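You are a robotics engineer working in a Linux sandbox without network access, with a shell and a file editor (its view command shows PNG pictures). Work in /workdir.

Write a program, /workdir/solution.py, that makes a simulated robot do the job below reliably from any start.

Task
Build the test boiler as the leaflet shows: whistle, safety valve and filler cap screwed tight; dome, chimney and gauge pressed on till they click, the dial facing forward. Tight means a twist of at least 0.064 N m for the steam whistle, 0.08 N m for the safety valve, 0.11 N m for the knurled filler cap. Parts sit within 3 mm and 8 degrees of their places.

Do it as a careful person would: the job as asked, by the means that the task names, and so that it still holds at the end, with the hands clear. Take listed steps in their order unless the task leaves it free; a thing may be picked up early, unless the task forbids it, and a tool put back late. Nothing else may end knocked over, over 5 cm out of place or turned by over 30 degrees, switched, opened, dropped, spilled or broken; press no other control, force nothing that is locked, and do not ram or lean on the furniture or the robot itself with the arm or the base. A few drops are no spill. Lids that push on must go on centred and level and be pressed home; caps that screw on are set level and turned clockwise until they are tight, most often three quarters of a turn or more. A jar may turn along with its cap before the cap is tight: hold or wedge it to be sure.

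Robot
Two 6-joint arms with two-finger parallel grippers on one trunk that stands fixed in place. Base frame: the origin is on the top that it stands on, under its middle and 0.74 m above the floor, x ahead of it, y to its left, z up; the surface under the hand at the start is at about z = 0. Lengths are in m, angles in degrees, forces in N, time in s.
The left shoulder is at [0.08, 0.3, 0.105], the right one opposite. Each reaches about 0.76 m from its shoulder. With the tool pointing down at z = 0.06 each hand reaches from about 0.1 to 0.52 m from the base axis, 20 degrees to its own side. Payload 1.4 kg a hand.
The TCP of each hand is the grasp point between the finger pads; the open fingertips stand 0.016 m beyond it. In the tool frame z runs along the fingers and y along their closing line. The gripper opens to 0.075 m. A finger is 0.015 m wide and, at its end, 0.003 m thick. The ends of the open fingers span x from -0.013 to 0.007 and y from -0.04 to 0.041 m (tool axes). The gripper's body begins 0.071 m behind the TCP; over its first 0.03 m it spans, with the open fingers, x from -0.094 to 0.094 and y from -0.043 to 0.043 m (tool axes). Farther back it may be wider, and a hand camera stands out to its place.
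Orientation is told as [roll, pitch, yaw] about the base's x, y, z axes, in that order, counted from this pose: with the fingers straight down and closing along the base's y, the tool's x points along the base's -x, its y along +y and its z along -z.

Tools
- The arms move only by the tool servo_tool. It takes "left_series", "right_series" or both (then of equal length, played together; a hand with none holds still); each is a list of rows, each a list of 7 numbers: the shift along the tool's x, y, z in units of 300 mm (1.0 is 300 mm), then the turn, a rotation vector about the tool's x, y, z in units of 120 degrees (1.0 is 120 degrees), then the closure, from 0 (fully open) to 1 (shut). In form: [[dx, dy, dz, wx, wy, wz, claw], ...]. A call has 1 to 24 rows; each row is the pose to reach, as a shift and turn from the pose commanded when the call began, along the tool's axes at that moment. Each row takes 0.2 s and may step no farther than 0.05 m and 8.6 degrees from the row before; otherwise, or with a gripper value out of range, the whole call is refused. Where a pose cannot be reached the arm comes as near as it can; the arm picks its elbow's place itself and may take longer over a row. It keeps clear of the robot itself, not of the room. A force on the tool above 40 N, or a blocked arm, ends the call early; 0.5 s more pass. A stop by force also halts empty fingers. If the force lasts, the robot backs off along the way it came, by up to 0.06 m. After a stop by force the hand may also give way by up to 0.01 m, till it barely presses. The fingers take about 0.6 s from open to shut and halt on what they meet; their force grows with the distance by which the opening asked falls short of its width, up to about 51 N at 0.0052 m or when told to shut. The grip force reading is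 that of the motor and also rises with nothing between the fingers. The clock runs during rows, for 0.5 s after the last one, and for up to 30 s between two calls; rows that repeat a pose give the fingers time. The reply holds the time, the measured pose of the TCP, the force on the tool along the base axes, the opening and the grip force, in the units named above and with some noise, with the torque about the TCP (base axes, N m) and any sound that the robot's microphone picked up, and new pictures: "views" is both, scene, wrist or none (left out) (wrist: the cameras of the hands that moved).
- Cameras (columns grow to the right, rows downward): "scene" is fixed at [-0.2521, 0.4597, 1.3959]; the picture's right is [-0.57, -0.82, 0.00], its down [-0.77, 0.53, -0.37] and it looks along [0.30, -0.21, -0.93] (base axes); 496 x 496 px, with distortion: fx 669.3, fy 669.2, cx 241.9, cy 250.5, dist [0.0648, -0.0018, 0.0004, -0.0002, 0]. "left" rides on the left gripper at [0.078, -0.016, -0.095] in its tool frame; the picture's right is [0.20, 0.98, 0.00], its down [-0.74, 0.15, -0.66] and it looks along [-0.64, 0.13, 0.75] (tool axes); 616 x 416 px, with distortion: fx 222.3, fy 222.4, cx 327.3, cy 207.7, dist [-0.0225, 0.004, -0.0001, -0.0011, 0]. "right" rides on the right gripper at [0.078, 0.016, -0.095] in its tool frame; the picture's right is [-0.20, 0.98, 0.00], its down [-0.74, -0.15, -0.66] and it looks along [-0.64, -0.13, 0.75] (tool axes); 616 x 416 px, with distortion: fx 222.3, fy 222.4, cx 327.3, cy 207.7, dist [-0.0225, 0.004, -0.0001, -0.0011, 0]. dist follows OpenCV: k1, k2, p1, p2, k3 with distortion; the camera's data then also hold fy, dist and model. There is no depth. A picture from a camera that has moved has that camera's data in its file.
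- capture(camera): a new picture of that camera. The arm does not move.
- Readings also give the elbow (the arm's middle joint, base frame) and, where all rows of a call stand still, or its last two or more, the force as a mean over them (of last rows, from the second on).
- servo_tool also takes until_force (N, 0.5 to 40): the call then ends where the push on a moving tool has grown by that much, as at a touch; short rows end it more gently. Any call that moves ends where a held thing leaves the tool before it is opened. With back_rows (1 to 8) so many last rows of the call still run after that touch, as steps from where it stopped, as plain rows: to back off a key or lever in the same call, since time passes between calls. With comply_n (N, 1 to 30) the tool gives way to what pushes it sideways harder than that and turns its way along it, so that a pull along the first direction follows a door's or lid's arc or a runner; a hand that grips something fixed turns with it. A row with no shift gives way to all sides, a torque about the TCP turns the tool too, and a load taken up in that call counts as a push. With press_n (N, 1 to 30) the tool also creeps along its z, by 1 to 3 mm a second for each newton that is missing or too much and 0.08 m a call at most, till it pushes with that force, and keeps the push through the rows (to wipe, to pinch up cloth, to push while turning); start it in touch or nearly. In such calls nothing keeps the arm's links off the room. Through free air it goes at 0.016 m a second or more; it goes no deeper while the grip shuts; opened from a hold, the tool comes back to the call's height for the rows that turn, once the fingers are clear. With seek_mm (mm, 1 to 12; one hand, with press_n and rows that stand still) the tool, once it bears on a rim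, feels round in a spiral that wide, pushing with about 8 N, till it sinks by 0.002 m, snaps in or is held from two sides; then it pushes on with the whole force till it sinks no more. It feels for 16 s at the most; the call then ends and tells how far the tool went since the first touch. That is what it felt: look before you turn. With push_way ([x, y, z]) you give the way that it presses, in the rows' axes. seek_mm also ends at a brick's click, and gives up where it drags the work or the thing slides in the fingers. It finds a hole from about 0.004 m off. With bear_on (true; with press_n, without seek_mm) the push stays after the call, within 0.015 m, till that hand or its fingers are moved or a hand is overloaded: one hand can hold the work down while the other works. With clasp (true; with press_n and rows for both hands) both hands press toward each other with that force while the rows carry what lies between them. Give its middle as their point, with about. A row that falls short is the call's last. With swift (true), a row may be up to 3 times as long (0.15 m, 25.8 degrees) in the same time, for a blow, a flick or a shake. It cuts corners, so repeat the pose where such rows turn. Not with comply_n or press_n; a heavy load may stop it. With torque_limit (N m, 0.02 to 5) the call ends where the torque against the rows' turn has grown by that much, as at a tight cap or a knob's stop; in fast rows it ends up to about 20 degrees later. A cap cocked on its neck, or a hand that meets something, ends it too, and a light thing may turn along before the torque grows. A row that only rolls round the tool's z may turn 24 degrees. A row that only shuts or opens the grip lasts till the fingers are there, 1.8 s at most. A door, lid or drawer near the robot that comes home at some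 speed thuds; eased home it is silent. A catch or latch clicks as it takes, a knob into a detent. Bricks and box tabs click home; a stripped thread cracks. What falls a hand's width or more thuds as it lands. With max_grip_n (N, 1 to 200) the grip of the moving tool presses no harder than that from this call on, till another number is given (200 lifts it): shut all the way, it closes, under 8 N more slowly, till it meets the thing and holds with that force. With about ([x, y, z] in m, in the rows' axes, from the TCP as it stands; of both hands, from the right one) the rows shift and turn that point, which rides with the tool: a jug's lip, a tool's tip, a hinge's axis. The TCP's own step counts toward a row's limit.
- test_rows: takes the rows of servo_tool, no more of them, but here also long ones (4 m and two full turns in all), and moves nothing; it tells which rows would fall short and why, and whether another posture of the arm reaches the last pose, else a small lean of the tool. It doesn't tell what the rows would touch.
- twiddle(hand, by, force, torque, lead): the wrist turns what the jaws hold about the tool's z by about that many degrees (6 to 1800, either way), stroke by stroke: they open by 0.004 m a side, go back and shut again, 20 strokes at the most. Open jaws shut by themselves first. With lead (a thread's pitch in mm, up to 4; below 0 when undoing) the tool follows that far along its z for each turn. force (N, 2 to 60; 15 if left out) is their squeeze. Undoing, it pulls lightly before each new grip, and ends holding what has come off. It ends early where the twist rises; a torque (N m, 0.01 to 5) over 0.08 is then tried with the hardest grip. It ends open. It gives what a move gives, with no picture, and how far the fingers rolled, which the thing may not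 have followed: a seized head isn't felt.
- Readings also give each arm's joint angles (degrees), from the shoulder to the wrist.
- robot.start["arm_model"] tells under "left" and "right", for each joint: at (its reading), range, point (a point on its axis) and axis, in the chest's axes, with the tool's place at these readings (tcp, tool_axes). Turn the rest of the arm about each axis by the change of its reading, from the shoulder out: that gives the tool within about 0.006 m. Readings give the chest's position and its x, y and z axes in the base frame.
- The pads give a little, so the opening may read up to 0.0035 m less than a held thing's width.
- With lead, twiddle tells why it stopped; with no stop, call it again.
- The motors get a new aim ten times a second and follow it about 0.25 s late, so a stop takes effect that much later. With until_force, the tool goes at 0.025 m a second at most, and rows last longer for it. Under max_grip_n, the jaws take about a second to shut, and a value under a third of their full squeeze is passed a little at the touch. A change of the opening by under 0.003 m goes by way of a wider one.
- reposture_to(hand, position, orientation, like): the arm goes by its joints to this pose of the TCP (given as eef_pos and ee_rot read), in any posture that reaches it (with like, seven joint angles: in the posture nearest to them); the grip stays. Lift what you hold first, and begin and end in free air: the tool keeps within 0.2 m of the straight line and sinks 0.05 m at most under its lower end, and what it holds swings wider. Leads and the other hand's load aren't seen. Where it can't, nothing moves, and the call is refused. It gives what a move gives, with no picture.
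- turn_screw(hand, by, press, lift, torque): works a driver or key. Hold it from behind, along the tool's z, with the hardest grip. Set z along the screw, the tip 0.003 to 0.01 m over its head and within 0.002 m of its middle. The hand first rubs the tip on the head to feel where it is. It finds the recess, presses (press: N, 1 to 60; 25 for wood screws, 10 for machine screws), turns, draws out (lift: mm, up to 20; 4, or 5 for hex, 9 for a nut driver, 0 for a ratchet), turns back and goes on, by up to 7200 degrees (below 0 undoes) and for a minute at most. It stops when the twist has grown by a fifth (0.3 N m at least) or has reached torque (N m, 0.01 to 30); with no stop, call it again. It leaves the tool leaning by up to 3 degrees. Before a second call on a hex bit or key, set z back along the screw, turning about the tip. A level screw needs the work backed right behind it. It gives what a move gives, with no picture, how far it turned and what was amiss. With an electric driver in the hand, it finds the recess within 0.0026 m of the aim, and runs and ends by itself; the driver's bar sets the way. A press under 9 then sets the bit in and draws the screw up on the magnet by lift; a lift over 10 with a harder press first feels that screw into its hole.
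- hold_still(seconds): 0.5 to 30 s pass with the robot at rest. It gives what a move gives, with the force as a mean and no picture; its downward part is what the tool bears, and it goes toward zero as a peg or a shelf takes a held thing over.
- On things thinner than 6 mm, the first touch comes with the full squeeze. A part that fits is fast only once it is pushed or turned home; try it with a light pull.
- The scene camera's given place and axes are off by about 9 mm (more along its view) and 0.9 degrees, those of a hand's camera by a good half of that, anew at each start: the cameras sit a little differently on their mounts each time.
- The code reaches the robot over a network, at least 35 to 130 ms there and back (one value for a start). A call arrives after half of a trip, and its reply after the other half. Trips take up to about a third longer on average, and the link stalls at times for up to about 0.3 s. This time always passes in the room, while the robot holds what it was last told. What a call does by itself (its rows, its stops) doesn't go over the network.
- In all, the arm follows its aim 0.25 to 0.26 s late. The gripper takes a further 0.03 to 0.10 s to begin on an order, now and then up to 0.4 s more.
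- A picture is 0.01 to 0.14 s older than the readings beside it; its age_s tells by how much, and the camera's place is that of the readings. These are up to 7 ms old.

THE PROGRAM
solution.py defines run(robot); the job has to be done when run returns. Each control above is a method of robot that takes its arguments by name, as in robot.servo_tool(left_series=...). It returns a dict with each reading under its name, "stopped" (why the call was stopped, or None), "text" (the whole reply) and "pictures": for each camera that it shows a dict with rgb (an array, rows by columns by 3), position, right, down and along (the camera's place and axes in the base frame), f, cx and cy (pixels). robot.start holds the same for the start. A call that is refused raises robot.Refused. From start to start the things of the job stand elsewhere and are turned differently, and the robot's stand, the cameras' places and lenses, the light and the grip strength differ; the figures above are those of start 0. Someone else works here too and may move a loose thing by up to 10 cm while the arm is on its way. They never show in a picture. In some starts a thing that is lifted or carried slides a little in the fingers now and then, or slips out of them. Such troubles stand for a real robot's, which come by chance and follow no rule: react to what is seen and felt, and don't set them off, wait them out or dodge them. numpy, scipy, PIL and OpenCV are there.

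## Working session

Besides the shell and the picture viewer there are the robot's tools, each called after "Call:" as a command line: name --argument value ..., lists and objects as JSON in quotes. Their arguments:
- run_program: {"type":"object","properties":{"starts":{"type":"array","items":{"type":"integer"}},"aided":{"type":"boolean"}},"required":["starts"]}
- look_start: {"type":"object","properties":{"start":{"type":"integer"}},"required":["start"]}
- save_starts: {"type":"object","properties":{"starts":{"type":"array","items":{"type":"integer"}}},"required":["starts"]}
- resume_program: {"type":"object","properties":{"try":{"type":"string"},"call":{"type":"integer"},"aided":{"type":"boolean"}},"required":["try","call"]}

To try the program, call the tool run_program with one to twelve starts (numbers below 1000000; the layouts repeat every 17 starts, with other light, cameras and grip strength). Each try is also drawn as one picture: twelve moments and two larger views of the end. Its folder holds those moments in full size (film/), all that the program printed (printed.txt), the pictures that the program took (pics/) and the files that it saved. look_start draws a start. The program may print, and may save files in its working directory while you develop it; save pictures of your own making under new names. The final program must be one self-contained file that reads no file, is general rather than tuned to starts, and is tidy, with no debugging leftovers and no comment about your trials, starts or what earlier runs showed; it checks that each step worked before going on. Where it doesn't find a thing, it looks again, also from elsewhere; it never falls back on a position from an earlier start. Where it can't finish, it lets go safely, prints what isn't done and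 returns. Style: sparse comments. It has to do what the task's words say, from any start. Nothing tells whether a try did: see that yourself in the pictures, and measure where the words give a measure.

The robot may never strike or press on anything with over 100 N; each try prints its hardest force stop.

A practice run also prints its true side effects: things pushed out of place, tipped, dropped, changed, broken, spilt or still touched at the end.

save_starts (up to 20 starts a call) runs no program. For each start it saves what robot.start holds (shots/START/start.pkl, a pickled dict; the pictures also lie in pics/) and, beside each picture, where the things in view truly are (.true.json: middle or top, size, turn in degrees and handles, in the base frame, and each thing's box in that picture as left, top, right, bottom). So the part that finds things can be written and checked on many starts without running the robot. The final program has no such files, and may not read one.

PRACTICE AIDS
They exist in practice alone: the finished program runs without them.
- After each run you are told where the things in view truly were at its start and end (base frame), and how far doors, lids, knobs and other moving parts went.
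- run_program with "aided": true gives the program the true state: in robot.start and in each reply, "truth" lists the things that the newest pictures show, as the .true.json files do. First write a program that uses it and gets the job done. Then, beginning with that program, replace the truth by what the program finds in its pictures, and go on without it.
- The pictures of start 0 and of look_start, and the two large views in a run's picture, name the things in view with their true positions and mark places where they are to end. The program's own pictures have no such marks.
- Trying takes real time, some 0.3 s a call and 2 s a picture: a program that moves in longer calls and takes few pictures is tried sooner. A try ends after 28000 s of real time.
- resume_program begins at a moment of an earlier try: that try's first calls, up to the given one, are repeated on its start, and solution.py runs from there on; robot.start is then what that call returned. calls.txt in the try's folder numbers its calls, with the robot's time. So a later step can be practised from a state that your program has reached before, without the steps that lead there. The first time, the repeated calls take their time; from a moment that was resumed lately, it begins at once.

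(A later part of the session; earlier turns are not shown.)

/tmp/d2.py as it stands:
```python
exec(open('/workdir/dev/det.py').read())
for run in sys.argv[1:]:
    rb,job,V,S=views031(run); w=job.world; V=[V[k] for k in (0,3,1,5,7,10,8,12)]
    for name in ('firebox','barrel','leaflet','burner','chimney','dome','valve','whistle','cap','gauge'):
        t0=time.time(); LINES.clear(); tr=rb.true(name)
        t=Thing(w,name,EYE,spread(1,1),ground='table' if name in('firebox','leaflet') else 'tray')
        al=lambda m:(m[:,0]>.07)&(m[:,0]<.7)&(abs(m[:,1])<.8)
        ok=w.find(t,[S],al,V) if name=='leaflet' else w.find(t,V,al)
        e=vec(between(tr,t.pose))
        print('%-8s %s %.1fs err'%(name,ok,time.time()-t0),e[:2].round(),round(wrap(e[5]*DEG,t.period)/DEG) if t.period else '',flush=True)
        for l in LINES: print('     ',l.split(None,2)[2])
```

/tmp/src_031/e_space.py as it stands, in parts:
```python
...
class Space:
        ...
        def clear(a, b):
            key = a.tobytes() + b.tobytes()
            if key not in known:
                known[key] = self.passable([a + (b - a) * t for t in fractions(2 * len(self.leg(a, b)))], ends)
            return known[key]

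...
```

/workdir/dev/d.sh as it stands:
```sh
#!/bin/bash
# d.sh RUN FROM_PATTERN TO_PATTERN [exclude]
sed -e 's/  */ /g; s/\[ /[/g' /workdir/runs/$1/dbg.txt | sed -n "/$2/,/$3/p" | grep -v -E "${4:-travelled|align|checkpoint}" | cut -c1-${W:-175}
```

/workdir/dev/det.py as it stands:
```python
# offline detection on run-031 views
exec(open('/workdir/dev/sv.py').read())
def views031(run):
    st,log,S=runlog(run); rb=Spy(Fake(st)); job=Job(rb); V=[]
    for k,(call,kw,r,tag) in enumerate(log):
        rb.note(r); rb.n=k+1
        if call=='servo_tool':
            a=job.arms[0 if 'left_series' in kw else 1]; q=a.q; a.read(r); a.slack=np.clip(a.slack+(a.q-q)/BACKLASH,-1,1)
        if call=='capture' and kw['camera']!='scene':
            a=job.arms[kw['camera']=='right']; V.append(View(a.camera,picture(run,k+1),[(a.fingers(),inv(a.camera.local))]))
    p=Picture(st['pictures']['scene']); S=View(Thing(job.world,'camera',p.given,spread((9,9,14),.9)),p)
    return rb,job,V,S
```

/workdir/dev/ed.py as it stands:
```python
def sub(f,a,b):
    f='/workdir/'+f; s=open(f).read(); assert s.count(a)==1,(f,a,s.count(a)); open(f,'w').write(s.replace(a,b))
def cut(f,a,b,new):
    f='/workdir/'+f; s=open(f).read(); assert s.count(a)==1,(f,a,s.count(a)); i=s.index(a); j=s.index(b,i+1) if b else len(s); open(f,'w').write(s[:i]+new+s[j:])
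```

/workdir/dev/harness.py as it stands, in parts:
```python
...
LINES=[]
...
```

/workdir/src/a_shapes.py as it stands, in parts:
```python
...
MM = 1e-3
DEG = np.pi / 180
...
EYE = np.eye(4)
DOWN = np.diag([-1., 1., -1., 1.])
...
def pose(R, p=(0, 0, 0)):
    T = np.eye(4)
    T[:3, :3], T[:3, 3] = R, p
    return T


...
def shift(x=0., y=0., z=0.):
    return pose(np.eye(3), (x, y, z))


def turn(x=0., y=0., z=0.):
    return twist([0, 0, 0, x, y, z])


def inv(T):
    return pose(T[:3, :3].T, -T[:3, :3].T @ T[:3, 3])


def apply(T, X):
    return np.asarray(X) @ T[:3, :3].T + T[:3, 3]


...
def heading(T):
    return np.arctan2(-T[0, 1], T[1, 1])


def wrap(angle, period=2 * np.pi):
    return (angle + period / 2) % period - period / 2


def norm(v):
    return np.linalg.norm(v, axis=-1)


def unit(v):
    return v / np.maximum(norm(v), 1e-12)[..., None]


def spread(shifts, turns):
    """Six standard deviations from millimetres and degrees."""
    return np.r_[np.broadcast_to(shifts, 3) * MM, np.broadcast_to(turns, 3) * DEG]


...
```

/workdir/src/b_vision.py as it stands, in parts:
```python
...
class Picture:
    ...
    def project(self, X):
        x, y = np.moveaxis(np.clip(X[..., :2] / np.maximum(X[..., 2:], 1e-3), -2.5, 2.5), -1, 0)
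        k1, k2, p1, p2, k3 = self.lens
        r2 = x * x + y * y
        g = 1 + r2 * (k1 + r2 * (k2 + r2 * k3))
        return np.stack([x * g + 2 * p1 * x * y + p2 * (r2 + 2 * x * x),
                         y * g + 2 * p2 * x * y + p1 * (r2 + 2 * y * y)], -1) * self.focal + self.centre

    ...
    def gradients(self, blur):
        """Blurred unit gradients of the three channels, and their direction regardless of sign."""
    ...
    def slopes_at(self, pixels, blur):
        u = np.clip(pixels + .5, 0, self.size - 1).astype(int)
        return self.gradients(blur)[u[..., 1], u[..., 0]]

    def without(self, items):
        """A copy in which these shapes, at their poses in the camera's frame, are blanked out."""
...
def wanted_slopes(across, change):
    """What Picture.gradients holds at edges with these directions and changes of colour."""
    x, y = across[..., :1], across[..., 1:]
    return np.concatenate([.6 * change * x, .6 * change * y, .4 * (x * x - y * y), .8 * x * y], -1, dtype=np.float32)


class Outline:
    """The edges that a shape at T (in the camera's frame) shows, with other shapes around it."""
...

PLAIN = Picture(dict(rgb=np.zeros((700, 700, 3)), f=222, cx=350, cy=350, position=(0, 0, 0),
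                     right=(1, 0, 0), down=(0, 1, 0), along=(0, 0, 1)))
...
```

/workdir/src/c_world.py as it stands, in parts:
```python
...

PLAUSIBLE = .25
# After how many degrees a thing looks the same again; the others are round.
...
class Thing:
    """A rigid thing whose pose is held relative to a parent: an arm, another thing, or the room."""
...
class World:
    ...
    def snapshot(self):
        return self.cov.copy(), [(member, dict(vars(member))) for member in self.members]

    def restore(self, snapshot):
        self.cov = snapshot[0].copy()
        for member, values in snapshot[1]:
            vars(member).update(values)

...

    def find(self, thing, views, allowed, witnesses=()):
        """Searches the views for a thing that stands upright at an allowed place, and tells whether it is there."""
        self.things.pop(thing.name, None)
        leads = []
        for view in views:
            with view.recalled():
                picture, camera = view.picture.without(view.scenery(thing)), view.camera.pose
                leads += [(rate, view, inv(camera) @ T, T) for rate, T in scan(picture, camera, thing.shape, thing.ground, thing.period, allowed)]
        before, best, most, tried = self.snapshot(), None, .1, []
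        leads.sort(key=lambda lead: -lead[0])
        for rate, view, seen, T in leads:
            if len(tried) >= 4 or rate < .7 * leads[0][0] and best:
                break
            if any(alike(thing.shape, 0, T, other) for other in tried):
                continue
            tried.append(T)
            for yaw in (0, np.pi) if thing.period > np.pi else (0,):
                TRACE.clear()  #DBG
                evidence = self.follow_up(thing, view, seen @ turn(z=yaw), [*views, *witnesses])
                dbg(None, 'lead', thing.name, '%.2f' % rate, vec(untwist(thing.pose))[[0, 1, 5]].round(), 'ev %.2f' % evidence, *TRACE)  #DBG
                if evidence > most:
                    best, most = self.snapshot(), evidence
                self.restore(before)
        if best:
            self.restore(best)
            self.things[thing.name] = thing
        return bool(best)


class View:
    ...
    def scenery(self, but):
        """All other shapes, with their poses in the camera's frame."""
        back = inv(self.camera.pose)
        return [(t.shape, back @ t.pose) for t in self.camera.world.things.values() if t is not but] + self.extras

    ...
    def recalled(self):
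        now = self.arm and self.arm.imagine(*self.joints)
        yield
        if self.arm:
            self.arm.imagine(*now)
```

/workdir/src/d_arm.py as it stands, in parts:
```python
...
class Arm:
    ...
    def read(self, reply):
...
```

View /workdir/v/a.png

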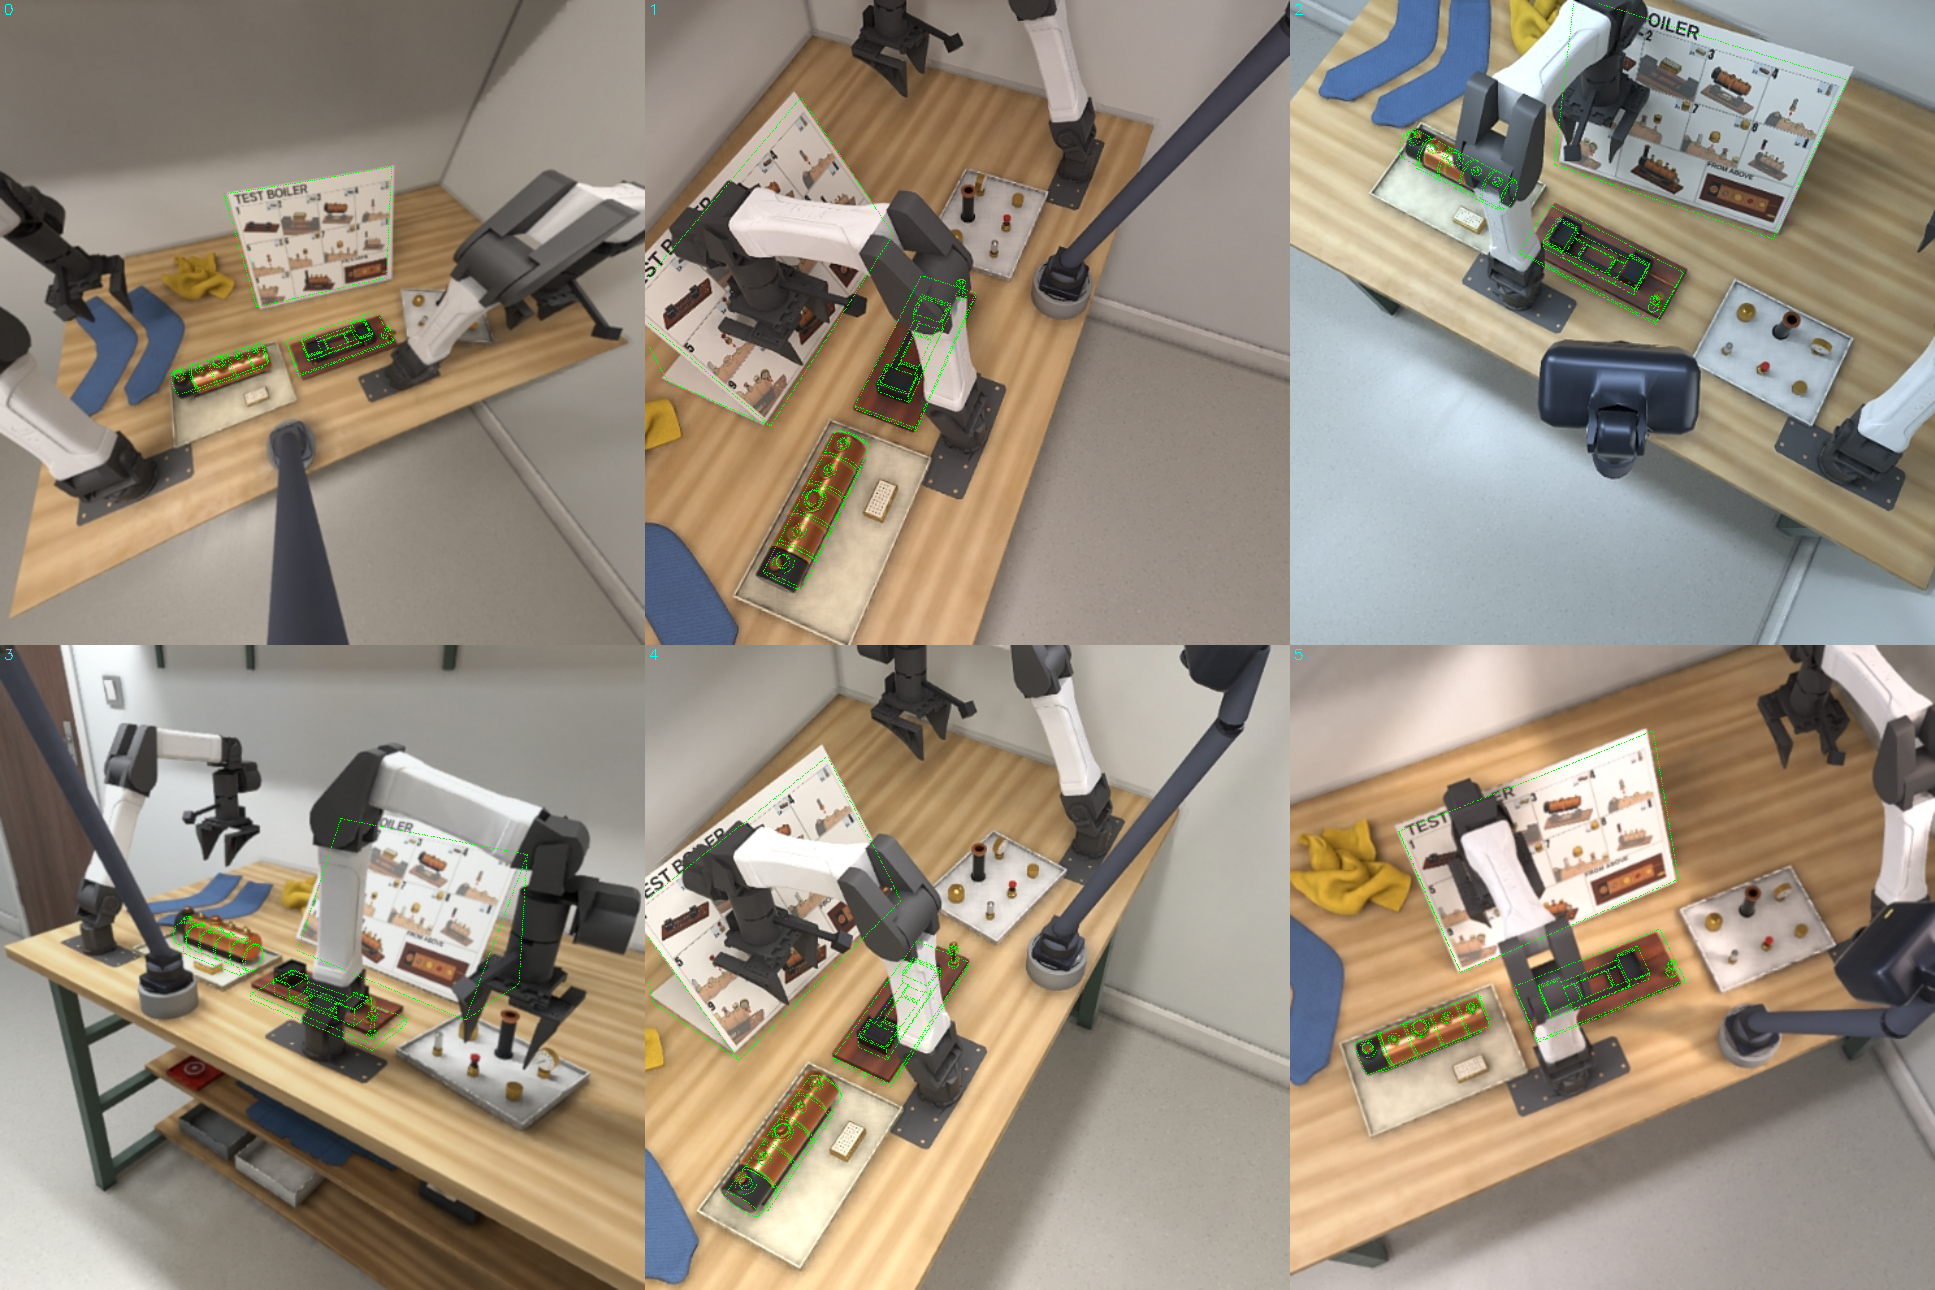

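```bash
cd /workdir; cat > /tmp/e3.py <<'E'
exec(open('/workdir/dev/ed.py').read())
cut('src/b_vision.py','PLAIN = Picture(',None,'''
# ---------------------------------------------------------------- searching whole pictures

PLAIN = Picture(dict(rgb=np.zeros((700, 700, 3)), f=222, cx=350, cy=350, position=(0, 0, 0),
                     right=(1, 0, 0), down=(0, 1, 0), along=(0, 0, 1)))
ASPECT = 18 * DEG
FLOORS = dict(table=0., tray=4 * MM)


@lru_cache(None)
def aspect(shape, ground, azimuth, slant):
    """Points, directions and changes of colour along the edges that a shape shows from one side."""
    distance = .2 + .3 * norm(np.ptp(shape.bounds, axis=0))
    eye = shift(*shape.bounds.mean(0)) @ turn(z=azimuth * ASPECT) @ turn(y=slant * ASPECT) @ shift(z=distance) @ DOWN
    edges = Outline(PLAIN, shape, inv(eye), ground=ground)
    weight = np.cumsum(edges.contrast)
    pick = np.searchsorted(weight, (np.arange(120) + .5) * weight[-1] / 120)
    return edges.points[pick] - shape.bounds.mean(0), shape.steps[edges.index[pick]], edges.change[pick]


def rate_places(picture, camera, thing, places, blur, skip):
    """How well the picture shows the thing standing at each place: x, y and z of its middle, and its yaw."""
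    rates, back, away = np.zeros(len(places)), inv(camera), camera[:3, 3] - places[:, :3]
    azimuths = np.round((np.arctan2(away[:, 1], away[:, 0]) - places[:, 3]) % (2 * np.pi) / ASPECT).astype(int)
    keys = 100 * azimuths + np.round(np.arccos(unit(away)[:, 2]) / ASPECT).astype(int)
    for key in np.unique(keys):
        points, steps, change = (a[::skip] for a in aspect(thing.shape, thing.ground, key // 100, key % 100))
        for i in np.array_split(np.flatnonzero(keys == key), (keys == key).sum() // 2000 + 1):
            R = (back[:3, :3] @ Rotation.from_rotvec(places[i, 3:] * [0, 0, 1]).as_matrix()).transpose(0, 2, 1)
            X, run = points @ R + apply(back, places[i, :3])[:, None], steps @ R
            across = unit((run[..., :2] * X[..., 2:] - X[..., :2] * run[..., 2:])[..., ::-1] * [1e6, -1e6])
            rates[i] = np.einsum('nkc,nkc->n', picture.slopes_at(picture.project(X), blur), wanted_slopes(across, change))
    return rates * skip / 120


def places_shown(picture, camera, thing):
    """Places for an upright thing all over the picture, a few pixels apart, and the blur that bridges them."""
    size = np.ptp(thing.shape.bounds, axis=0)
    pitch = int(min(2.3 + norm(size) / .035, 11))
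    pixels = np.mgrid[:picture.size[0]:pitch, :picture.size[1]:pitch].reshape(2, -1).T
    rays = picture.rays(pixels) @ camera[:3, :3].T
    ranges = (FLOORS[thing.ground] + size[2] / 2 - camera[2, 3]) / np.minimum(rays[:, 2], -.01)
    busy = cv2.blur(norm(picture.gradients(1)[..., :6]), (6 * pitch, 6 * pitch))[pixels[:, 1], pixels[:, 0]]
    keep = (ranges < .42 + .6 * norm(size)) & (busy > .1)
    middles, facing = (camera[:3, 3] + rays * ranges[:, None])[keep], np.arctan2(rays[keep, 1], rays[keep, 0])
    turns = np.linspace(0, thing.period, int(thing.period * size[0] / (4 * MM * pitch)) + 1, endpoint=False)
    return np.c_[np.repeat(middles, len(turns), 0), (facing[:, None] + turns).ravel()], round(pitch * .6)


def scan(shots, thing, places, blur):
    """The best few of the places, as rates and poses, going by all of these pictures and their cameras."""
    for skip, keep in ((4, 1500), (1, 100)):
        rates = sum(rate_places(picture, camera, thing, places, blur, skip) for picture, camera in shots)
        best = np.argsort(-rates)[:keep]
        places, rates = places[best], rates[best]
    found = []
    for place, rate in zip(places, rates):
        T = shift(*place[:3]) @ turn(z=place[3]) @ shift(*-thing.shape.bounds.mean(0))
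        if len(found) < 3 and not any(alike(thing, T, other) for _, other in found):
            found.append((rate, T))
    return found


def alike(thing, A, B):
    """Whether two poses of a thing differ little, except perhaps by half a turn."""
    near = norm((A - B)[:2, 3]) < 10 * MM + .1 * np.ptp(thing.shape.bounds[:, 0])
    return near and (not thing.period or abs(wrap(heading(A) - heading(B), np.pi)) < .5)

''')
cut('src/c_world.py','    def find(self',"        before, best, most",'''    def leads(self, thing, views, allowed):
        """Where the views suggest that a thing stands: rate, view, and pose in its camera's frame and in the room."""
        shots, leads = [], []
        for view in views:
            with view.recalled():
                shots.append((view.picture.without(view.scenery(thing)), view.camera.pose))
        if thing.name == 'leaflet':
            places = np.mgrid[.3:.7:.012, -.6:.6:.02, .133:.134, -130 * DEG:-50 * DEG:3.5 * DEG].reshape(4, -1).T
            for rate, T in scan(shots, thing, places, 7):
                place = np.array([[*apply(T, thing.shape.bounds.mean(0)), heading(T)]])
                k = np.argmax([rate_places(*shot, thing, place, 7, 1) for shot in shots])
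                leads.append((rate, views[k], inv(shots[k][1]) @ T, T))
            return leads
        for view, (picture, camera) in zip(views, shots):
            places, blur = places_shown(picture, camera, thing)
            leads += [(rate, view, inv(camera) @ T, T) for rate, T in scan([(picture, camera)], thing, places[allowed(places)], blur)]
        return sorted(leads, key=lambda lead: -lead[0])

    def find(self, thing, views, allowed):
        """Searches the views for a thing that stands upright at an allowed place, and tells whether it is there."""
        self.things.pop(thing.name, None)
        leads = self.leads(thing, views, allowed)
''')
sub('src/c_world.py',"        leads.sort(key=lambda lead: -lead[0])\n","")
sub('src/c_world.py',"alike(thing.shape, 0, T, other)","alike(thing, T, other)")
sub('src/c_world.py',"(0, np.pi) if thing.period > np.pi else (0,)","(0, np.pi) if thing.period > np.pi and thing.name != 'leaflet' else (0,)")
sub('src/c_world.py',"[*views, *witnesses]","views")
sub('src/c_world.py',"PLAUSIBLE = .25","PLAUSIBLE = .21")
sub('/../tmp/d2.py',"w.find(t,[S],al,V) if name=='leaflet' else w.find(t,V,al)","w.find(t,V,al)")
E
python3 /tmp/e3.py; export OMP_NUM_THREADS=1; python3 /tmp/d2.py 031_start6{2,3,5,6,7,8} > /tmp/o1 & python3 /tmp/d2.py 031_start{64,69,70,71,73,75} > /tmp/o2; wait; cat /tmp/o1 /tmp/o2 | grep -v '^   ' | paste - - - - - | sed 's/True//g; s/  */ /g; s/\t/|/g'
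```

```text
firebox 11.7s err [-4. 15.] 2|barrel 21.3s err [-6. 4.] 2|leaflet 3.4s err [-13. 16.] 2|burner 4.6s err [-3. 7.] 2|chimney 1.3s err [-12. 17.] 
dome 1.5s err [-12. 16.] |valve 1.8s err [-10. 17.] |whistle 1.8s err [-11. 15.] |cap 1.4s err [-10. 18.] |gauge 6.2s err [-12. 18.] 2
firebox 8.9s err [0. 1.] 0|barrel 10.4s err [-1. -3.] 0|leaflet 3.2s err [-5. 5.] 0|burner 4.6s err [-1. -2.] 1|chimney 1.8s err [-3. 4.] 
dome 2.0s err [-3. 3.] |valve 1.8s err [-4. 4.] |whistle 1.8s err [-2. 4.] |cap 1.7s err [-3. 7.] |gauge 7.1s err [-1. 7.] 1
firebox 8.2s err [ 0. -10.] 0|barrel 13.4s err [ -1. -11.] 0|leaflet 4.7s err [-4. -3.] 1|burner 5.6s err [ -2. -12.] 0|chimney 1.6s err [ 1. -11.] 
dome 1.6s err [ 1. -12.] |valve 1.7s err [ -1. -12.] |whistle 1.7s err [ -1. -13.] |cap 1.6s err [ -0. -12.] |gauge 6.1s err [ 0. -11.] 1
firebox 11.3s err [ 0. -6.] 0|barrel 23.1s err [ -3. -10.] 0|leaflet 5.0s err [-1. -2.] 1|burner 4.6s err [ -3. -10.] 0|chimney 2.0s err [ 1. -5.] 
dome 2.3s err [ 0. -6.] |valve 2.2s err [-0. -4.] |whistle 2.2s err [ 0. -4.] |cap 2.1s err [-1. -1.] |gauge 7.2s err [-0. -2.] 2
firebox 8.8s err [-1. -4.] -1|barrel 14.4s err [-2. -1.] 0|leaflet 4.5s err [1. 2.] 0|burner 6.9s err [-1. -4.] 0|chimney 2.3s err [ 2. -3.] 
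dome 2.3s err [ 1. -4.] |valve 2.2s err [ 2. -6.] |whistle 1.8s err [ 1. -4.] |cap 1.9s err [ 3. -5.] |gauge 8.5s err [ 4. -4.] 0
firebox 13.7s err [-1. -7.] 1|barrel 15.2s err [ -2. -15.] 1|leaflet 4.6s err [ -7. -10.] 1|burner 6.8s err [ -5. -18.] 1|chimney 2.2s err [-4. -6.] 
dome 2.0s err [-4. -9.] |valve 1.9s err [-3. -8.] |whistle 2.3s err [-3. -9.] |cap 1.9s err [-3. -7.] |gauge 7.9s err [-3. -6.] 1
firebox 10.6s err [-1. -1.] 1|barrel 15.5s err [-1. -8.] 1|leaflet 4.1s err [-7. -0.] 0|burner 6.7s err [-1. -9.] 1|chimney 1.6s err [-4. 2.] 
dome 1.4s err [-4. 0.] |valve 1.4s err [-3. 1.] |whistle 1.4s err [-3. 0.] |cap 1.6s err [-3. 2.] |gauge 5.6s err [-4. 4.] 1
firebox 16.0s err [ 5. 12.] -2|barrel 12.8s err [ 6. 22.] -2|leaflet 4.2s err [13. 13.] -2|burner 5.2s err [ 4. 18.] -2|chimney 1.6s err [8. 4.] 
dome 2.1s err [8. 5.] |valve 1.7s err [6. 3.] |whistle 1.5s err [6. 5.] |cap 1.7s err [5. 2.] |gauge 6.6s err [9. 1.] -2
firebox 10.1s err [-3. -7.] 2|barrel 11.1s err [ -5. -17.] 2|leaflet 3.7s err [-7. -8.] 1|burner 4.8s err [ 4. -15.] 1|chimney 1.7s err [-2. -8.] 
dome 1.5s err [-1. -9.] |valve 1.4s err [-0. -9.] |whistle 1.6s err [-0. -9.] |cap 1.3s err [ 0. -9.] |gauge 4.8s err [-1. -9.] 1
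firebox 8.1s err [ 2. 10.] 0|barrel 14.9s err [ 1. 10.] 0|leaflet 4.8s err [-0. 13.] 0|burner 5.4s err [-1. 9.] 0|chimney 1.6s err [2. 7.] 
dome 1.7s err [2. 7.] |valve 1.6s err [1. 6.] |whistle 1.7s err [1. 7.] |cap 1.7s err [1. 6.] |gauge 7.0s err [3. 5.] 0
firebox 10.0s err [-5. -2.] -1|barrel 12.9s err [-3. -2.] -1|leaflet 3.8s err [-1. -1.] -1|burner 4.5s err [-4. -2.] -1|chimney 1.9s err [ 0. -8.] 
dome 2.1s err [ 0. -7.] |valve 1.9s err [-2. -7.] |whistle 2.3s err [-2. -6.] |cap 1.9s err [-3. -8.] |gauge 6.2s err [-2. -8.] 1
firebox 10.0s err [ 4. -1.] 0|barrel 28.2s err [ 1. -2.] 0|leaflet 4.6s err [ 2. -1.] 0|burner 5.6s err [ 1. -3.] 0|chimney 1.8s err [ 2. -5.] 
dome 2.0s err [ 2. -5.] |valve 1.7s err [ 1. -5.] |whistle 1.9s err [ 1. -4.] |cap 2.1s err [ 1. -6.] |gauge 7.7s err [ 1. -6.] 0
```

```bash
cd /workdir; cat /tmp/o1 /tmp/o2 | python3 -c "
import sys,re,collections
D=collections.defaultdict(list); cur=None
for l in sys.stdin:
    if not l.startswith('  '): cur=[]; D[l.split()[0]].append(cur)
    else: cur.append((float(l.split()[0]),float(re.search('ev (\S+)',l).group(1)),l.split('ev ')[1].split()[1]))
for k,v in D.items():
    print(k,' '.join('%.2f/%s'%(sorted(e for _,e,_ in c)[-1],'%.2f'%sorted(e for _,e,_ in c)[-2] if len(c)>1 else '-') for c in v))
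    print('     lead merit',' '.join(max(c,key=lambda x:x[1])[2] for c in v))
"
cat > /tmp/d3.py <<'E'
# false positives: the true place is forbidden
exec(open('/workdir/dev/det.py').read())
for run in sys.argv[1:]:
    rb,job,V,S=views031(run); w=job.world; V=[V[k] for k in (0,3,1,5,7,10,8,12)]
    al=lambda m:(m[:,0]>.07)&(m[:,0]<.7)&(abs(m[:,1])<.8); T={}
    for name in ('firebox','barrel','leaflet','burner','chimney','dome','valve','whistle','cap','gauge'):
        T[name]=t=Thing(w,name,EYE,spread(1,1),ground='table' if name in('firebox','leaflet') else 'tray'); w.find(t,V,al)
    s=w.snapshot(); th=dict(w.things); out=run
    for name in ('barrel','burner','chimney','dome','valve','whistle','cap','gauge'):
        t=T[name]; at=t.pose[:2,3].copy(); LINES.clear()
        w.things['ghost']=Thing(w,name,t.pose,spread(1,1)); s2=w.snapshot()
        w.find(t,V,lambda m:al(m)&(norm(m[:,:2]-at)>.05))
        best=max(LINES,key=lambda l:float(l.split('ev ')[1].split()[0])); out+=' | %s %s %s'%(name,best.split()[2],' '.join(best.split('ev ')[1].split()[:2]))
        w.restore(s2); w.things.clear(); w.things.update(th)
    print(out,flush=True)
E
export OMP_NUM_THREADS=1; python3 /tmp/d3.py 031_start6{2,3,5} > /tmp/o3 & python3 /tmp/d3.py 031_start{64,69,70} > /tmp/o4; wait; cat /tmp/o3 /tmp/o4
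```

```text
firebox 1.81/1.75 1.71/1.16 1.49/-1.00 2.11/1.35 2.15/1.30 1.84/1.40 1.71/1.36 1.83/1.72 1.90/1.16 1.88/1.15 1.96/1.46 2.30/1.67
     lead merit 50/1654 51/1672 45/1771 61/1857 67/1743 56/1736 51/1702 56/1822 58/1982 60/1759 41/1722 67/1729
barrel 0.77/0.08 0.67/0.26 0.48/-1.00 1.23/0.69 0.85/0.38 1.09/0.71 0.68/-1.00 0.75/0.35 0.71/-1.00 0.77/0.26 0.89/0.43 0.94/0.20
     lead merit 26/1306 40/1309 25/1342 52/1511 37/1375 42/1362 28/1462 34/1402 31/1396 32/1223 40/1281 35/954
leaflet 1.04/0.53 0.92/- 1.11/- 1.21/0.63 1.16/- 1.05/- 1.05/- 1.21/- 1.10/- 1.07/0.61 0.97/- 1.17/0.65
     lead merit 65/259 66/260 64/298 81/274 82/282 69/249 65/227 61/344 65/294 68/235 66/246 83/254
burner 0.49/- 0.45/-1.00 0.17/-1.00 0.75/- 0.75/-1.00 0.66/-1.00 0.37/-0.11 0.54/- 0.44/-0.15 0.82/-0.15 0.44/- 0.67/-1.00
     lead merit 51/538 40/563 28/361 62/565 41/530 44/352 35/540 43/593 34/516 52/390 57/565 57/595
chimney 1.14/- 1.24/- 1.90/- 1.51/- 1.89/- 1.96/- 1.81/- 1.92/- 2.11/- 1.77/- 1.47/- 1.54/-
     lead merit 65/374 59/325 75/417 69/393 66/448 71/488 68/452 72/445 72/448 69/452 69/343 69/353
dome 1.44/- 1.31/- 1.33/- 1.69/- 0.96/- 1.06/- 0.96/- 1.37/- 1.63/- 0.97/- 1.50/- 1.79/-
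     lead merit 64/116 61/116 53/155 64/125 54/137 61/149 57/141 59/138 62/141 59/143 67/125 68/129
valve 0.89/- 0.84/- 0.53/- 1.25/- 0.68/- 0.60/- 0.49/- 0.86/- 0.59/- 0.50/- 1.33/- 1.46/-
     lead merit 49/204 46/187 36/209 58/221 51/163 51/136 47/139 58/140 44/182 42/132 55/186 66/200
whistle 1.43/- 1.58/0.29 0.43/- 1.55/- 0.86/- 0.57/-1.00 0.64/-1.00 0.74/- 0.73/- 0.64/- 1.55/- 1.85/-
     lead merit 53/178 57/103 36/188 66/122 59/132 47/156 52/137 54/146 52/147 45/134 56/155 74/189
cap 0.68/- 0.98/- 0.48/- 0.69/- 0.53/- 0.56/- 0.61/- 0.75/- 0.60/- 0.52/- 0.98/- 1.31/-
     lead merit 53/84 56/92 67/92 63/77 50/90 51/92 55/90 62/94 59/90 54/109 56/76 72/59
gauge 1.07/0.63 0.95/0.94 1.85/1.21 0.94/0.65 1.56/1.39 1.57/0.94 1.44/0.80 1.91/1.21 1.80/1.20 1.36/0.74 1.34/0.87 0.90/0.47
     lead merit 63/242 59/234 51/302 68/224 58/205 61/239 59/253 50/232 58/284 55/228 62/261 63/188
031_start62 | barrel 0.27 -1.00 4/1162 | burner 0.23 -1.00 16/264 | chimney 0.32 -1.00 12/460 | dome 0.37 -1.00 13/90 | valve 0.25 -1.00 9/168 | whistle 0.32 -1.00 16/107 | cap 0.35 -0.12 21/70 | gauge 0.46 -0.08 32/115
031_start63 | barrel 0.26 -1.00 6/825 | burner 0.24 -0.38 21/157 | chimney 0.28 -0.48 24/177 | dome 0.36 -0.23 24/68 | valve 0.23 -1.00 12/106 | whistle 0.33 -0.32 21/159 | cap 0.34 -0.27 23/50 | gauge 0.41 -0.09 33/82
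031_start65 | barrel 0.23 -1.00 16/1300 | burner 0.23 -0.17 22/260 | chimney 0.30 -1.00 16/452 | dome 0.25 -1.00 13/144 | valve 0.23 -1.00 14/72 | whistle 0.25 -1.00 9/129 | cap 0.27 -1.00 9/76 | gauge 0.44 0.27 47/150
031_start64 | barrel 0.24 -1.00 10/1312 | burner 0.27 -0.11 23/400 | chimney 0.34 -1.00 13/426 | dome 0.26 -1.00 14/146 | valve 0.28 -1.00 13/72 | whistle 0.30 -1.00 9/111 | cap 0.25 -1.00 16/73 | gauge 0.43 0.06 27/186
031_start69 | barrel 0.21 -1.00 14/1519 | burner 0.22 -0.28 25/259 | chimney 0.35 -1.00 17/333 | dome 0.26 0.02 22/166 | valve 0.30 -1.00 15/129 | whistle 0.36 -1.00 15/147 | cap 0.27 -1.00 16/70 | gauge 0.55 0.13 37/136
031_start70 | barrel 0.23 -1.00 9/1515 | burner 0.24 -0.19 26/262 | chimney 0.35 -1.00 16/418 | dome 0.26 -1.00 17/150 | valve 0.23 -1.00 6/81 | whistle 0.28 -1.00 10/162 | cap 0.25 -1.00 14/72 | gauge 0.41 0.31 30/202<string>:6: SyntaxWarning: invalid escape sequence '\S'
```

```bash
cd /workdir; cat /tmp/o1 /tmp/o2 | grep -B4 -A3 -E "ev (1.75|1.72|0.94|1.39) " | grep -v "^--" | cut -c1-150 | head -70
```

```text
firebox  True 11.7s err [-4. 15.] 2
      0.89 [ 200. -201.  -88.] ev 1.81 50/1654 - - - 58/1651 60/2017 60/1007 55/1754
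      0.89 [ 200. -188.   91.] ev 1.29 35/1715 - - - 51/1526 50/2045 53/796 44/1691
      0.73 [ 199. -202.  -88.] ev 1.75 53/1752 - - - 49/1653 56/1655 60/2016 59/1019
      0.73 [ 199. -212.   92.] ev 0.60 34/1649 - - - 28/1606 31/1832 34/2056 36/951
barrel   True 21.3s err [-6.  4.] 2
      0.56 [211. 101. -88.] ev 0.77 26/1306 32/1455 48/118 40/1194 - - - 52/1342
      0.47 [ 206. -588.  -77.] ev 0.29 26/134 - - - - 31/92 - 65/22
cap      True 1.7s err [-3.  7.] 
      0.77 [ 132. -575.  -92.] ev 0.98 56/92 - - - - 58/76 60/61 -
gauge    True 7.1s err [-1.  7.] 1
      0.65 [ 206. -590. -101.] ev 0.94 59/230 - - - - 63/160 - 69/26
      0.65 [ 206. -590.   80.] ev 0.57 40/155 - - - - 45/106 - 68/26
      0.50 [ 210. -587.   90.] ev 0.44 27/170 - - - - 46/114 - 71/24
      0.50 [ 208. -587. -100.] ev 0.77 44/225 - - - - 61/151 - 69/26
      0.69 [ 149. -447.  -88.] ev 1.55 66/122 - - - - 54/197 62/118 69/55
cap      True 2.1s err [-1. -1.] 
      0.73 [ 125. -577.  -92.] ev 0.69 63/77 - - - - - 59/68 -
gauge    True 7.2s err [-0. -2.] 2
      0.64 [ 199. -592. -100.] ev 0.94 68/224 - - - - 67/168 - -
      0.64 [ 199. -592.   80.] ev 0.65 53/168 - - - - 53/122 - -
firebox  True 8.8s err [-1. -4.] -1
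      0.90 [181. 196. -91.] ev 2.15 67/1743 64/1863 63/993 61/1697 - - - 62/1470
gauge    True 8.5s err [ 4. -4.] 0
      0.75 [ 197. -157. -101.] ev 1.56 58/205 - - - 59/269 60/219 - 61/181
      0.75 [ 197. -157.   78.] ev 0.85 45/151 - - - 38/167 48/189 - 35/115
      0.59 [ 196. -155.   75.] ev 0.81 41/155 - - - 36/169 49/185 - 36/113
      0.59 [ 196. -154. -103.] ev 1.39 48/199 - - - 52/278 62/217 - 59/181
firebox  True 13.7s err [-1. -7.] 1
      0.79 [178. 196. -89.] ev 1.84 56/1736 59/1988 57/1842 56/1055 - - - 59/1528
      0.79 [176. 215.  91.] ev 1.34 41/1687 47/2145 48/1951 43/1227 - - - 57/1286
cap      True 1.9s err [-3. -7.] 
      0.88 [ 124. -149.  -71.] ev 0.56 51/92 - - - 46/101 - - -
gauge    True 7.9s err [-3. -6.] 1
      0.81 [ 200. -156.  -94.] ev 1.57 61/239 - - - 60/280 60/249 - 58/189
      0.81 [ 199. -156.   86.] ev 0.94 46/154 - - - 43/180 49/203 - 38/119
firebox  True 10.6s err [-1. -1.] 1
      0.80 [184. 196. -89.] ev 1.71 51/1702 52/2119 54/1907 58/924 - - - 58/1659
      0.80 [165. 215.  94.] ev 1.14 40/1676 39/2194 42/2042 39/1091 - - - 57/1418
firebox  True 16.0s err [ 5. 12.] -2
      0.76 [197. 190. -92.] ev 1.83 56/1822 56/1473 59/776 50/1757 - - - 65/1423
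      0.76 [198. 211.  88.] ev 1.21 35/1946 45/1646 41/957 44/1712 - - - 58/1181
      0.74 [197. 213.  89.] ev 1.33 45/1707 46/1646 46/1942 42/941 - - - 58/1181
      0.74 [198. 193. -92.] ev 1.72 41/1756 54/1472 56/1821 60/776 - - - 64/1424
      0.54 [207. 248.  86.] ev 0.21 22/1549 15/1883 13/2000 15/1268 - - - 57/1184
      0.54 [193. 235. -92.] ev 0.42 25/1576 20/1834 23/1754 17/1253 - - - 60/1423
barrel   True 12.8s err [ 6. 22.] -2
firebox  True 10.0s err [ 4. -1.] 0
      0.82 [ 184. -209.  -90.] ev 2.30 67/1729 - - - 60/1444 69/2108 68/2069 68/1139
      0.82 [ 186. -189.   89.] ev 1.67 46/1686 - - - 48/1620 56/2084 57/2109 62/955
barrel   True 28.2s err [ 1. -2.] 0
      0.54 [194.  88. -94.] ev 0.94 35/954 33/975 - 49/1408 - 45/27 - 56/1538
      0.54 [199.  95.  88.] ev -1.00 16/936
      0.42 [207. 130. -96.] ev 0.13 31/1431 17/1388 20/1261 22/264 27/1359 - - -
      0.42 [204. 129.  85.] ev 0.09 30/1387 18/1211 20/1233 21/304 24/1343 - - -
```

```bash
cd /workdir; W=150 dev/d.sh 030_start54 PLAN.burner PLAN.valve "travelled|checkpoint|true " | head -120
```

```text
n23 t18 l g74.7 F[0 -1 -1] PLAN burner [0. 0. 25. 180. -0. 0.] 180.0 real 49
n31 t43 l g48.1 F[0 0 1] sight [0.47 n570 s1.3 g0.00] [13.2 2.97 48.96 -2.86 3.22 -1.58] err[0.4 -0.1 0. ] tilt0
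n33 t46 l g48.1 F[0 1 2] sight [0.46 n596 s1.8 g0.01] [-0.52 -2.96 15.64 -1.51 0.43 -0.05] err[0.8 0. 0. ] tilt0
n35 t48 l g48.1 F[-1 0 2] sight [0.40 n622 s1.0 g0.01] [-0.26 -0.8 -0.37 0.62 0.12 -0.02] err[0.7 -0.1 0. ] tilt0
n37 t51 l g29.3 F[0 1 5] held [0.42 n651 s1.1] [-0.07 0.21 -0.85 0.04 0.34 0.14] err[0.6 -0.2 0. ] tilt0 swell 0.001
n43 t64 l g29.3 F[0 0 -1] look [0.62 n1357 s1.2] [0.50 n652 s1.4 g0.04] off [4.08 14.82 20.36 1.18 0.18 -0.04] err[0.3 -0.5 -0.6] tilt2 hand [0.06 0.2
n45 t67 l g29.3 F[-1 0 0] look [0.57 n1165 s0.7] [0.49 n647 s1.4 g0.04] off [2.68 0.73 9.69 0.17 -0.37 0.51] err[0.3 0. -0.3] tilt1 hand [0.04 0.2 -1.
n48 t74 l g29.3 F[-1 0 -2] look [0.62 n1112 s1.1] [0.50 n652 s1.4 g0.04] off [-4.53 -6.47 8.8 -1.25 1.09 -0.01] err[0.3 0. -0.2] tilt3 hand [0.01 0.21
n48 t74 l g29.3 F[-1 0 -2] align [-1.6 0.4 0.81 -0.07 0.27 0.01]
n50 t80 l g29.3 F[-1 1 0] look [0.60 n1108 s1.7] [0.49 n652 s1.5 g0.04] off [-5.89 -6.36 9.58 -1.48 1.37 -0.15] err[0.2 -0.3 -0.4] tilt3 hand [0.02 0.
n50 t80 l g29.3 F[-1 1 0] align [-0.21 0.29 0.02 0.14 -0.02 0.15]
n51 t83 l g29.3 F[-2 2 8] dipped [4. 4.] [-3.54 -4.36 4.58 0.48 -0.74 -0.13] [0.1965, 0.2089, 0.0397] 
n52 t83 l g29.3 F[-2 2 8] sounded [-3.92 -4.41 4.02 0.48 -0.74 -0.13] err[-0.5 -0.6 -1. ] tilt0
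n53 t85 l g29.3 F[0 1 -3] corner [-1 -1] 10
n55 t87 l g29.3 F[-3 1 -2] look [0.56 n1209 s2.4] [0.55 n653 s1.1 g0.01] off [1.72 -1.11 11.15 9.26 -4.58 -0.66] err[0.4 -0.5 -1. ] tilt10 hand [0.01 
n56 t90 l g29.3 F[0 0 1] corner in [3.02 2.54 8.05 9.83 -4.98 -0.67]
n57 t94 l g29.3 F[1 -1 0] edge in [-0.61 2.91 2.96 10.41 -1.08 0.11]
n58 t96 l g29.3 F[-2 0 -2] side [-0.61 0.44 2.83 10.98 0.16 0.46]
n59 t101 l g29.3 F[1 -1 4] level [-0.09 0.03 -0.48 0.53 -0.29 0.11]
n61 t102 l g29.3 F[2 -1 2] look [0.58 n1127 s1.3] [0.53 n616 s1.0 g0.02] off [-0.08 0.11 -0.28 -0.03 -0.29 0. ] err[-0.1 -0.7 -1.3] tilt1 hand [-0.01 
n64 t107 l g36.4 F[-1 0 -2] look [0.57 n1283 s2.3] [0.62 n586 s1.5 g0.01] off [0.36 0.08 -0.05 0. 0. 0.05] err[-0.1 0.8 -0. ] tilt0 hand 
n65 t107 l g36.4 F[-1 0 -2] look [0.57 n1350 s1.5] [0.62 n586 s0.8] off [0.32 0.15 -0.05 0. 0.01 0.06] err[-0.1 0.7 -0. ] tilt0 hand 
 TRUE burner [0.185, 0.205, 0.02] yaw 90.0 tilt 0 z [0.012, 0.028] | firebox [0.185, 0.195, 0.03] yaw -90.0 tilt 0 z [0.0, 0.06] |
n65 t107 l g36.4 F[-1 0 -2] PLAN barrel [-0.87 1.52 41.88 161.44 2.24 14.12] 0.0 real 207
n71 t120 l g74.5 F[-1 -3 -2] sight [0.37 n1370 s2.9 g0.00] [-8.99 -6.8 60.43 -9.74 4.62 0.04] err[0.1 -0.9 0. ] tilt0
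n73 t125 l g74.5 F[0 1 0] sight [0.35 n1352 s1.6 g0.00] [-1.82 -8.02 17.75 -0.82 0.42 -0.11] err[0.1 -0.9 0. ] tilt0
n75 t128 l g74.5 F[0 0 1] sight [0.30 n1155 s2.9 g0.02] [-1.59 -0.27 1.83 -0.12 0.18 -0.05] err[0.1 -0.9 0. ] tilt0
n77 t134 l g74.5 F[-1 -1 -1] sight [0.28 n1115 s1.8 g0.01] [0.19 0.89 -0.05 0.1 -0.18 0.25] err[0.2 -0.8 0. ] tilt0
n79 t137 l g55.8 F[0 1 0] held [0.32 n1113 s1.7] [0.43 0.07 -0.51 0.34 0.29 0.01] err[0.8 -0.9 -0. ] tilt0 swell -0.003
n80 t140 l g55.8 F[0 1 -8] corner [1 -1] 7
n85 t147 l g55.8 F[2 0 -5] look [0.71 n447 s1.1] [0.39 n1111 s1.3 g0.01] off [1.19 1.95 32.13 9.8 0.41 1.17] err[-0.5 -0.3 -1.4] tilt10 hand [0.38 0.0
n87 t152 l g55.8 F[-2 0 -6] look [0.66 n533 s2.0] [0.38 n1111 s1.4 g0.01] off [-1.02 -3.38 19.44 6.48 2.92 0.19] err[-0.7 -0.7 -0.9] tilt7 hand [0.42 
n89 t156 l g55.8 F[-2 0 -7] look [0.61 n454 s0.6] [0.39 n1112 s1.4 g0.00] off [-6.66 2.04 20.3 6.79 2.8 0.19] err[-0.4 -1. -1. ] tilt7 hand [0.41 0.07
n90 t159 l g55.8 F[0 1 -4] corner in [-6.73 3.21 11.11 7.01 3.09 0.2 ]
n91 t163 l g55.8 F[0 2 -2] edge in [1.63 2.81 5.68 6.82 1.49 0.13]
n92 t165 l g55.8 F[3 -1 -5] side [0.52 -1.05 5.85 7.13 -0.1 0.42]
n93 t169 l g55.8 F[2 0 -3] level [1.03 -1.81 0.75 0.17 -0.53 0.36]
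n95 t170 l g55.8 F[-3 0 -6] look [0.45 n422 s0.8] [0.38 n1112 s1.3 g0.01] off [0.76 0.23 -0.51 -0.29 -0.25 0.28] err[-0.6 -0.4 -1.5] tilt1 hand [0.42 
n100 t184 l g62.5 F[2 0 -1] look [0.53 n806 s2.9] [0.30 n1059 s2.7 g0.04] off [0.31 0.69 -0.06 -0.02 0.04 -0. ] err[-0.3 -0.1 -0.1] tilt0 hand 
n101 t184 l g62.5 F[2 0 -1] look [0.58 n711 s1.2] [0.30 n1059 s1.2] [0.30 n1058 s0.7] off [0.37 0.96 -0.08 -0.02 0.07 -0.07] err[-0. -0.2 -0.1] tilt0 
 TRUE barrel [0.186, 0.205, 0.074] yaw -90.0 tilt 0 z [0.036, 0.112] | firebox [0.185, 0.195, 0.03] yaw -90.0 tilt 0 z [0.0, 0.06] |
n101 t184 l g62.5 F[2 0 -1] PLAN whistle [-1.51 -0.4 32.86 -22.2 168.62 1.94] 59.99999999999999 real 355
n107 t202 l g29.5 F[0 3 0] sight [0.44 n181 s1.1 g0.01] [6.89 -4.99 49.74 0.03 0.21 0.69] err[-0.8 -1. -0.5] tilt0
n109 t204 l g29.5 F[1 0 2] sight [0.53 n194 s1.3 g-0.01] [2.26 -0.52 17.59 -0.02 0.36 0.06] err[-0.7 -1.3 -0.5] tilt0
n111 t206 l g29.5 F[1 0 1] sight [0.49 n212 s0.2 g-0.00] [1.36 -0.34 1.03 -0.03 0.43 0.05] err[-0.7 -1.3 -0.5] tilt0
n111 t206 l g29.5 F[1 0 1] orient [0.49 0.45 0.37 0.34 0.4 0.45] -0.97
n113 t212 l g29.5 F[0 0 0] sight [0.43 n216 s1.6 g0.03] [-1.95 -0.26 -4.17 0. -0.59 -0.32] err[-0.7 -1.5 -0.5] tilt0
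n115 t213 l g10.8 F[0 0 1] held [0.41 n155 s0.4] [-2.03 -0.02 -4.12 -0.05 -0.61 -0.43] err[-0.8 -1.7 -0.5] tilt0 swell 0.003
n120 t221 l g10.8 F[1 -1 1] look [0.59 n1142 s2.3] [0.26 n1502 s4.4] [0.51 n154 s0.4 g0.01] off [-0.38 -1.39 31.69 -0.91 -0.21 -0.08] err[-1.9 1.2 2.5
n122 t224 l g10.8 F[2 1 1] look [0.58 n1266 s1.8] [0.26 n1556 s2.5] [0.41 n155 s0.5 g0.02] off [0.12 1.79 15.12 0.08 -0.3 0.2 ] err[-2.1 1.4 2.9] tilt
n125 t231 l g10.8 F[0 0 -1] look [0.57 n1297 s1.7] [0.29 n1543 s2.1] [0.41 n152 s0.4 g0.03] off [-1.91 4.3 12.72 0.44 -1.81 0.1 ] err[-2. 1.8 3.5] til
n125 t231 l g10.8 F[0 0 -1] align [0.23 -0.1 0.9 -0. -0.3 -0.11]
n126 t234 l g10.8 F[-2 0 11] dipped [0. 4.5] [-1.19 4.64 9.83 -0.18 1.7 -0.03] [0.1895, 0.2585, 0.1366] 
n127 t234 l g10.8 F[-2 0 11] sounded [0.31 5.28 8.2 -0.19 1.73 -0.03] err[0.5 1. 1. ] tilt1
n131 t243 l g10.8 F[0 0 -2] look [0.56 n1265 s1.3] [0.28 n1500 s1.5] [0.38 n155 s0.4 g0.01] off [-1.18 -1.03 10.81 -0.02 -1.12 0.04] err[0.1 1.8 1.6] 
n131 t243 l g10.8 F[0 0 -2] align [0.9 0.93 0.83 0.24 -0.14 -0.05]
n133 t249 l g10.8 F[0 1 -1] look [0.58 n1272 s1.9] [0.27 n1512 s1.9] [0.41 n155 s0.4 g0.02] off [-0.2 0.2 12.03 0.25 -1.29 -0.26] err[-0.5 1.3 1.8] ti
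n133 t249 l g10.8 F[0 1 -1] align [-0.09 -0.29 -0.38 -0.02 0.03 0.25]
n134 t252 l g10.8 F[-2 0 5] dipped [0. 0.] [0.95 0.88 5.88 -0.28 1.83 -0.1 ] [0.1881, 0.2548, 0.1344] 
n135 t252 l g10.8 F[-2 0 5] sunk [2.25]
n137 t256 l g21.6 F[2 0 1] sweep -11 59 119
n139 t259 l g21.6 F[2 -1 1] back [0.73 n436 s0.9] [0.30 n1066 s2.8] [1.82 0.54 0.68 0.14 0.71 -0.18] err[-0. 0.8 -0.1] tilt0
n143 t273 l g10.6 F[2 -2 1] stroke 130 [0.17 -0.1 0.04] -1.43 0 []
n147 t280 l g21.6 F[1 -1 2] back [0.74 n445 s0.5] [0.31 n1043 s2.5] [-1.24 1.21 0.81 0.06 0.08 -0.16] err[0. 0.9 0.4] tilt0
n150 t288 l g10.4 F[2 -2 0] stroke 260 [0.27 -0.1 0.07] -1.21 0 []
n154 t295 l g21.6 F[2 0 1] back [0.74 n442 s0.5] [0.31 n1049 s2.1] [-0.15 0.72 0.5 0.16 0.12 -0.22] err[0. 0.9 0.1] tilt0
n157 t304 l g11.0 F[2 -3 1] stroke 390 [0.31 -0.17 0.08] -0.97 0 []
n163 t318 l g10.5 F[1 -2 1] stroke 520 [0.17 -0.13 0.03] -1.49 0 []
n169 t333 l g10.7 F[2 -2 1] stroke 650 [0.21 -0.15 0.05] -1.24 0 []
n173 t340 l g21.7 F[2 -1 0] back [0.75 n445 s0.5] [0.33 n1051 s1.8] [-0.78 0.08 0.45 0.29 0.02 -0.09] err[0. 0.9 -0. ] tilt0
n176 t348 l g10.7 F[0 -4 2] stroke 780 [0.22 -0.12 0.02] -1.33 0 []
n182 t363 l g10.8 F[1 -2 2] stroke 910 [0.18 -0.16 0.05] -1.2 0 []
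n188 t377 l g10.5 F[1 -3 2] stroke 1040 [0.19 -0.11 0.04] -1.89 0 []
n194 t392 l g10.4 F[2 -1 2] stroke 1170 [0.12 -0.15 0.07] -1.64 0 []
n200 t406 l g10.4 F[2 -2 0] stroke 1300 [0.22 -0.18 0.07] -0.76 0 []
n206 t421 l g10.5 F[1 -3 1] stroke 1430 [0.14 -0.1 0.13] -1.77 0 []
n210 t429 l g10.8 F[1 -2 1] stroke 1485 [0.09 -0.14 0.22] -2.21 1 []
n214 t438 l g10.7 F[1 -2 1] stroke 1530 [0.08 -0.13 0.23] -2.31 2 []
n218 t448 l g21.6 F[0 1 -2] look [0.52 n551 s1.2] [0.36 n1050 s1.9] [0.34 n203 s0.3] off [0.03 -0.01 0.01 0.01 -0.01 -0. ] err[0. 0.9 -0.2] tilt0 hand
 TRUE whistle [0.185, 0.249, 0.123] yaw -31.0 tilt 0 z [0.103, 0.142] | barrel [0.185, 0.205, 0.074] yaw -90.0 tilt 0 z [0.036, 0.112] |
n218 t448 l g21.6 F[0 1 -2] PLAN valve [-1.51 -0.4 32.86 -22.2 168.62 1.94] 29.999999999999996 real 742
```

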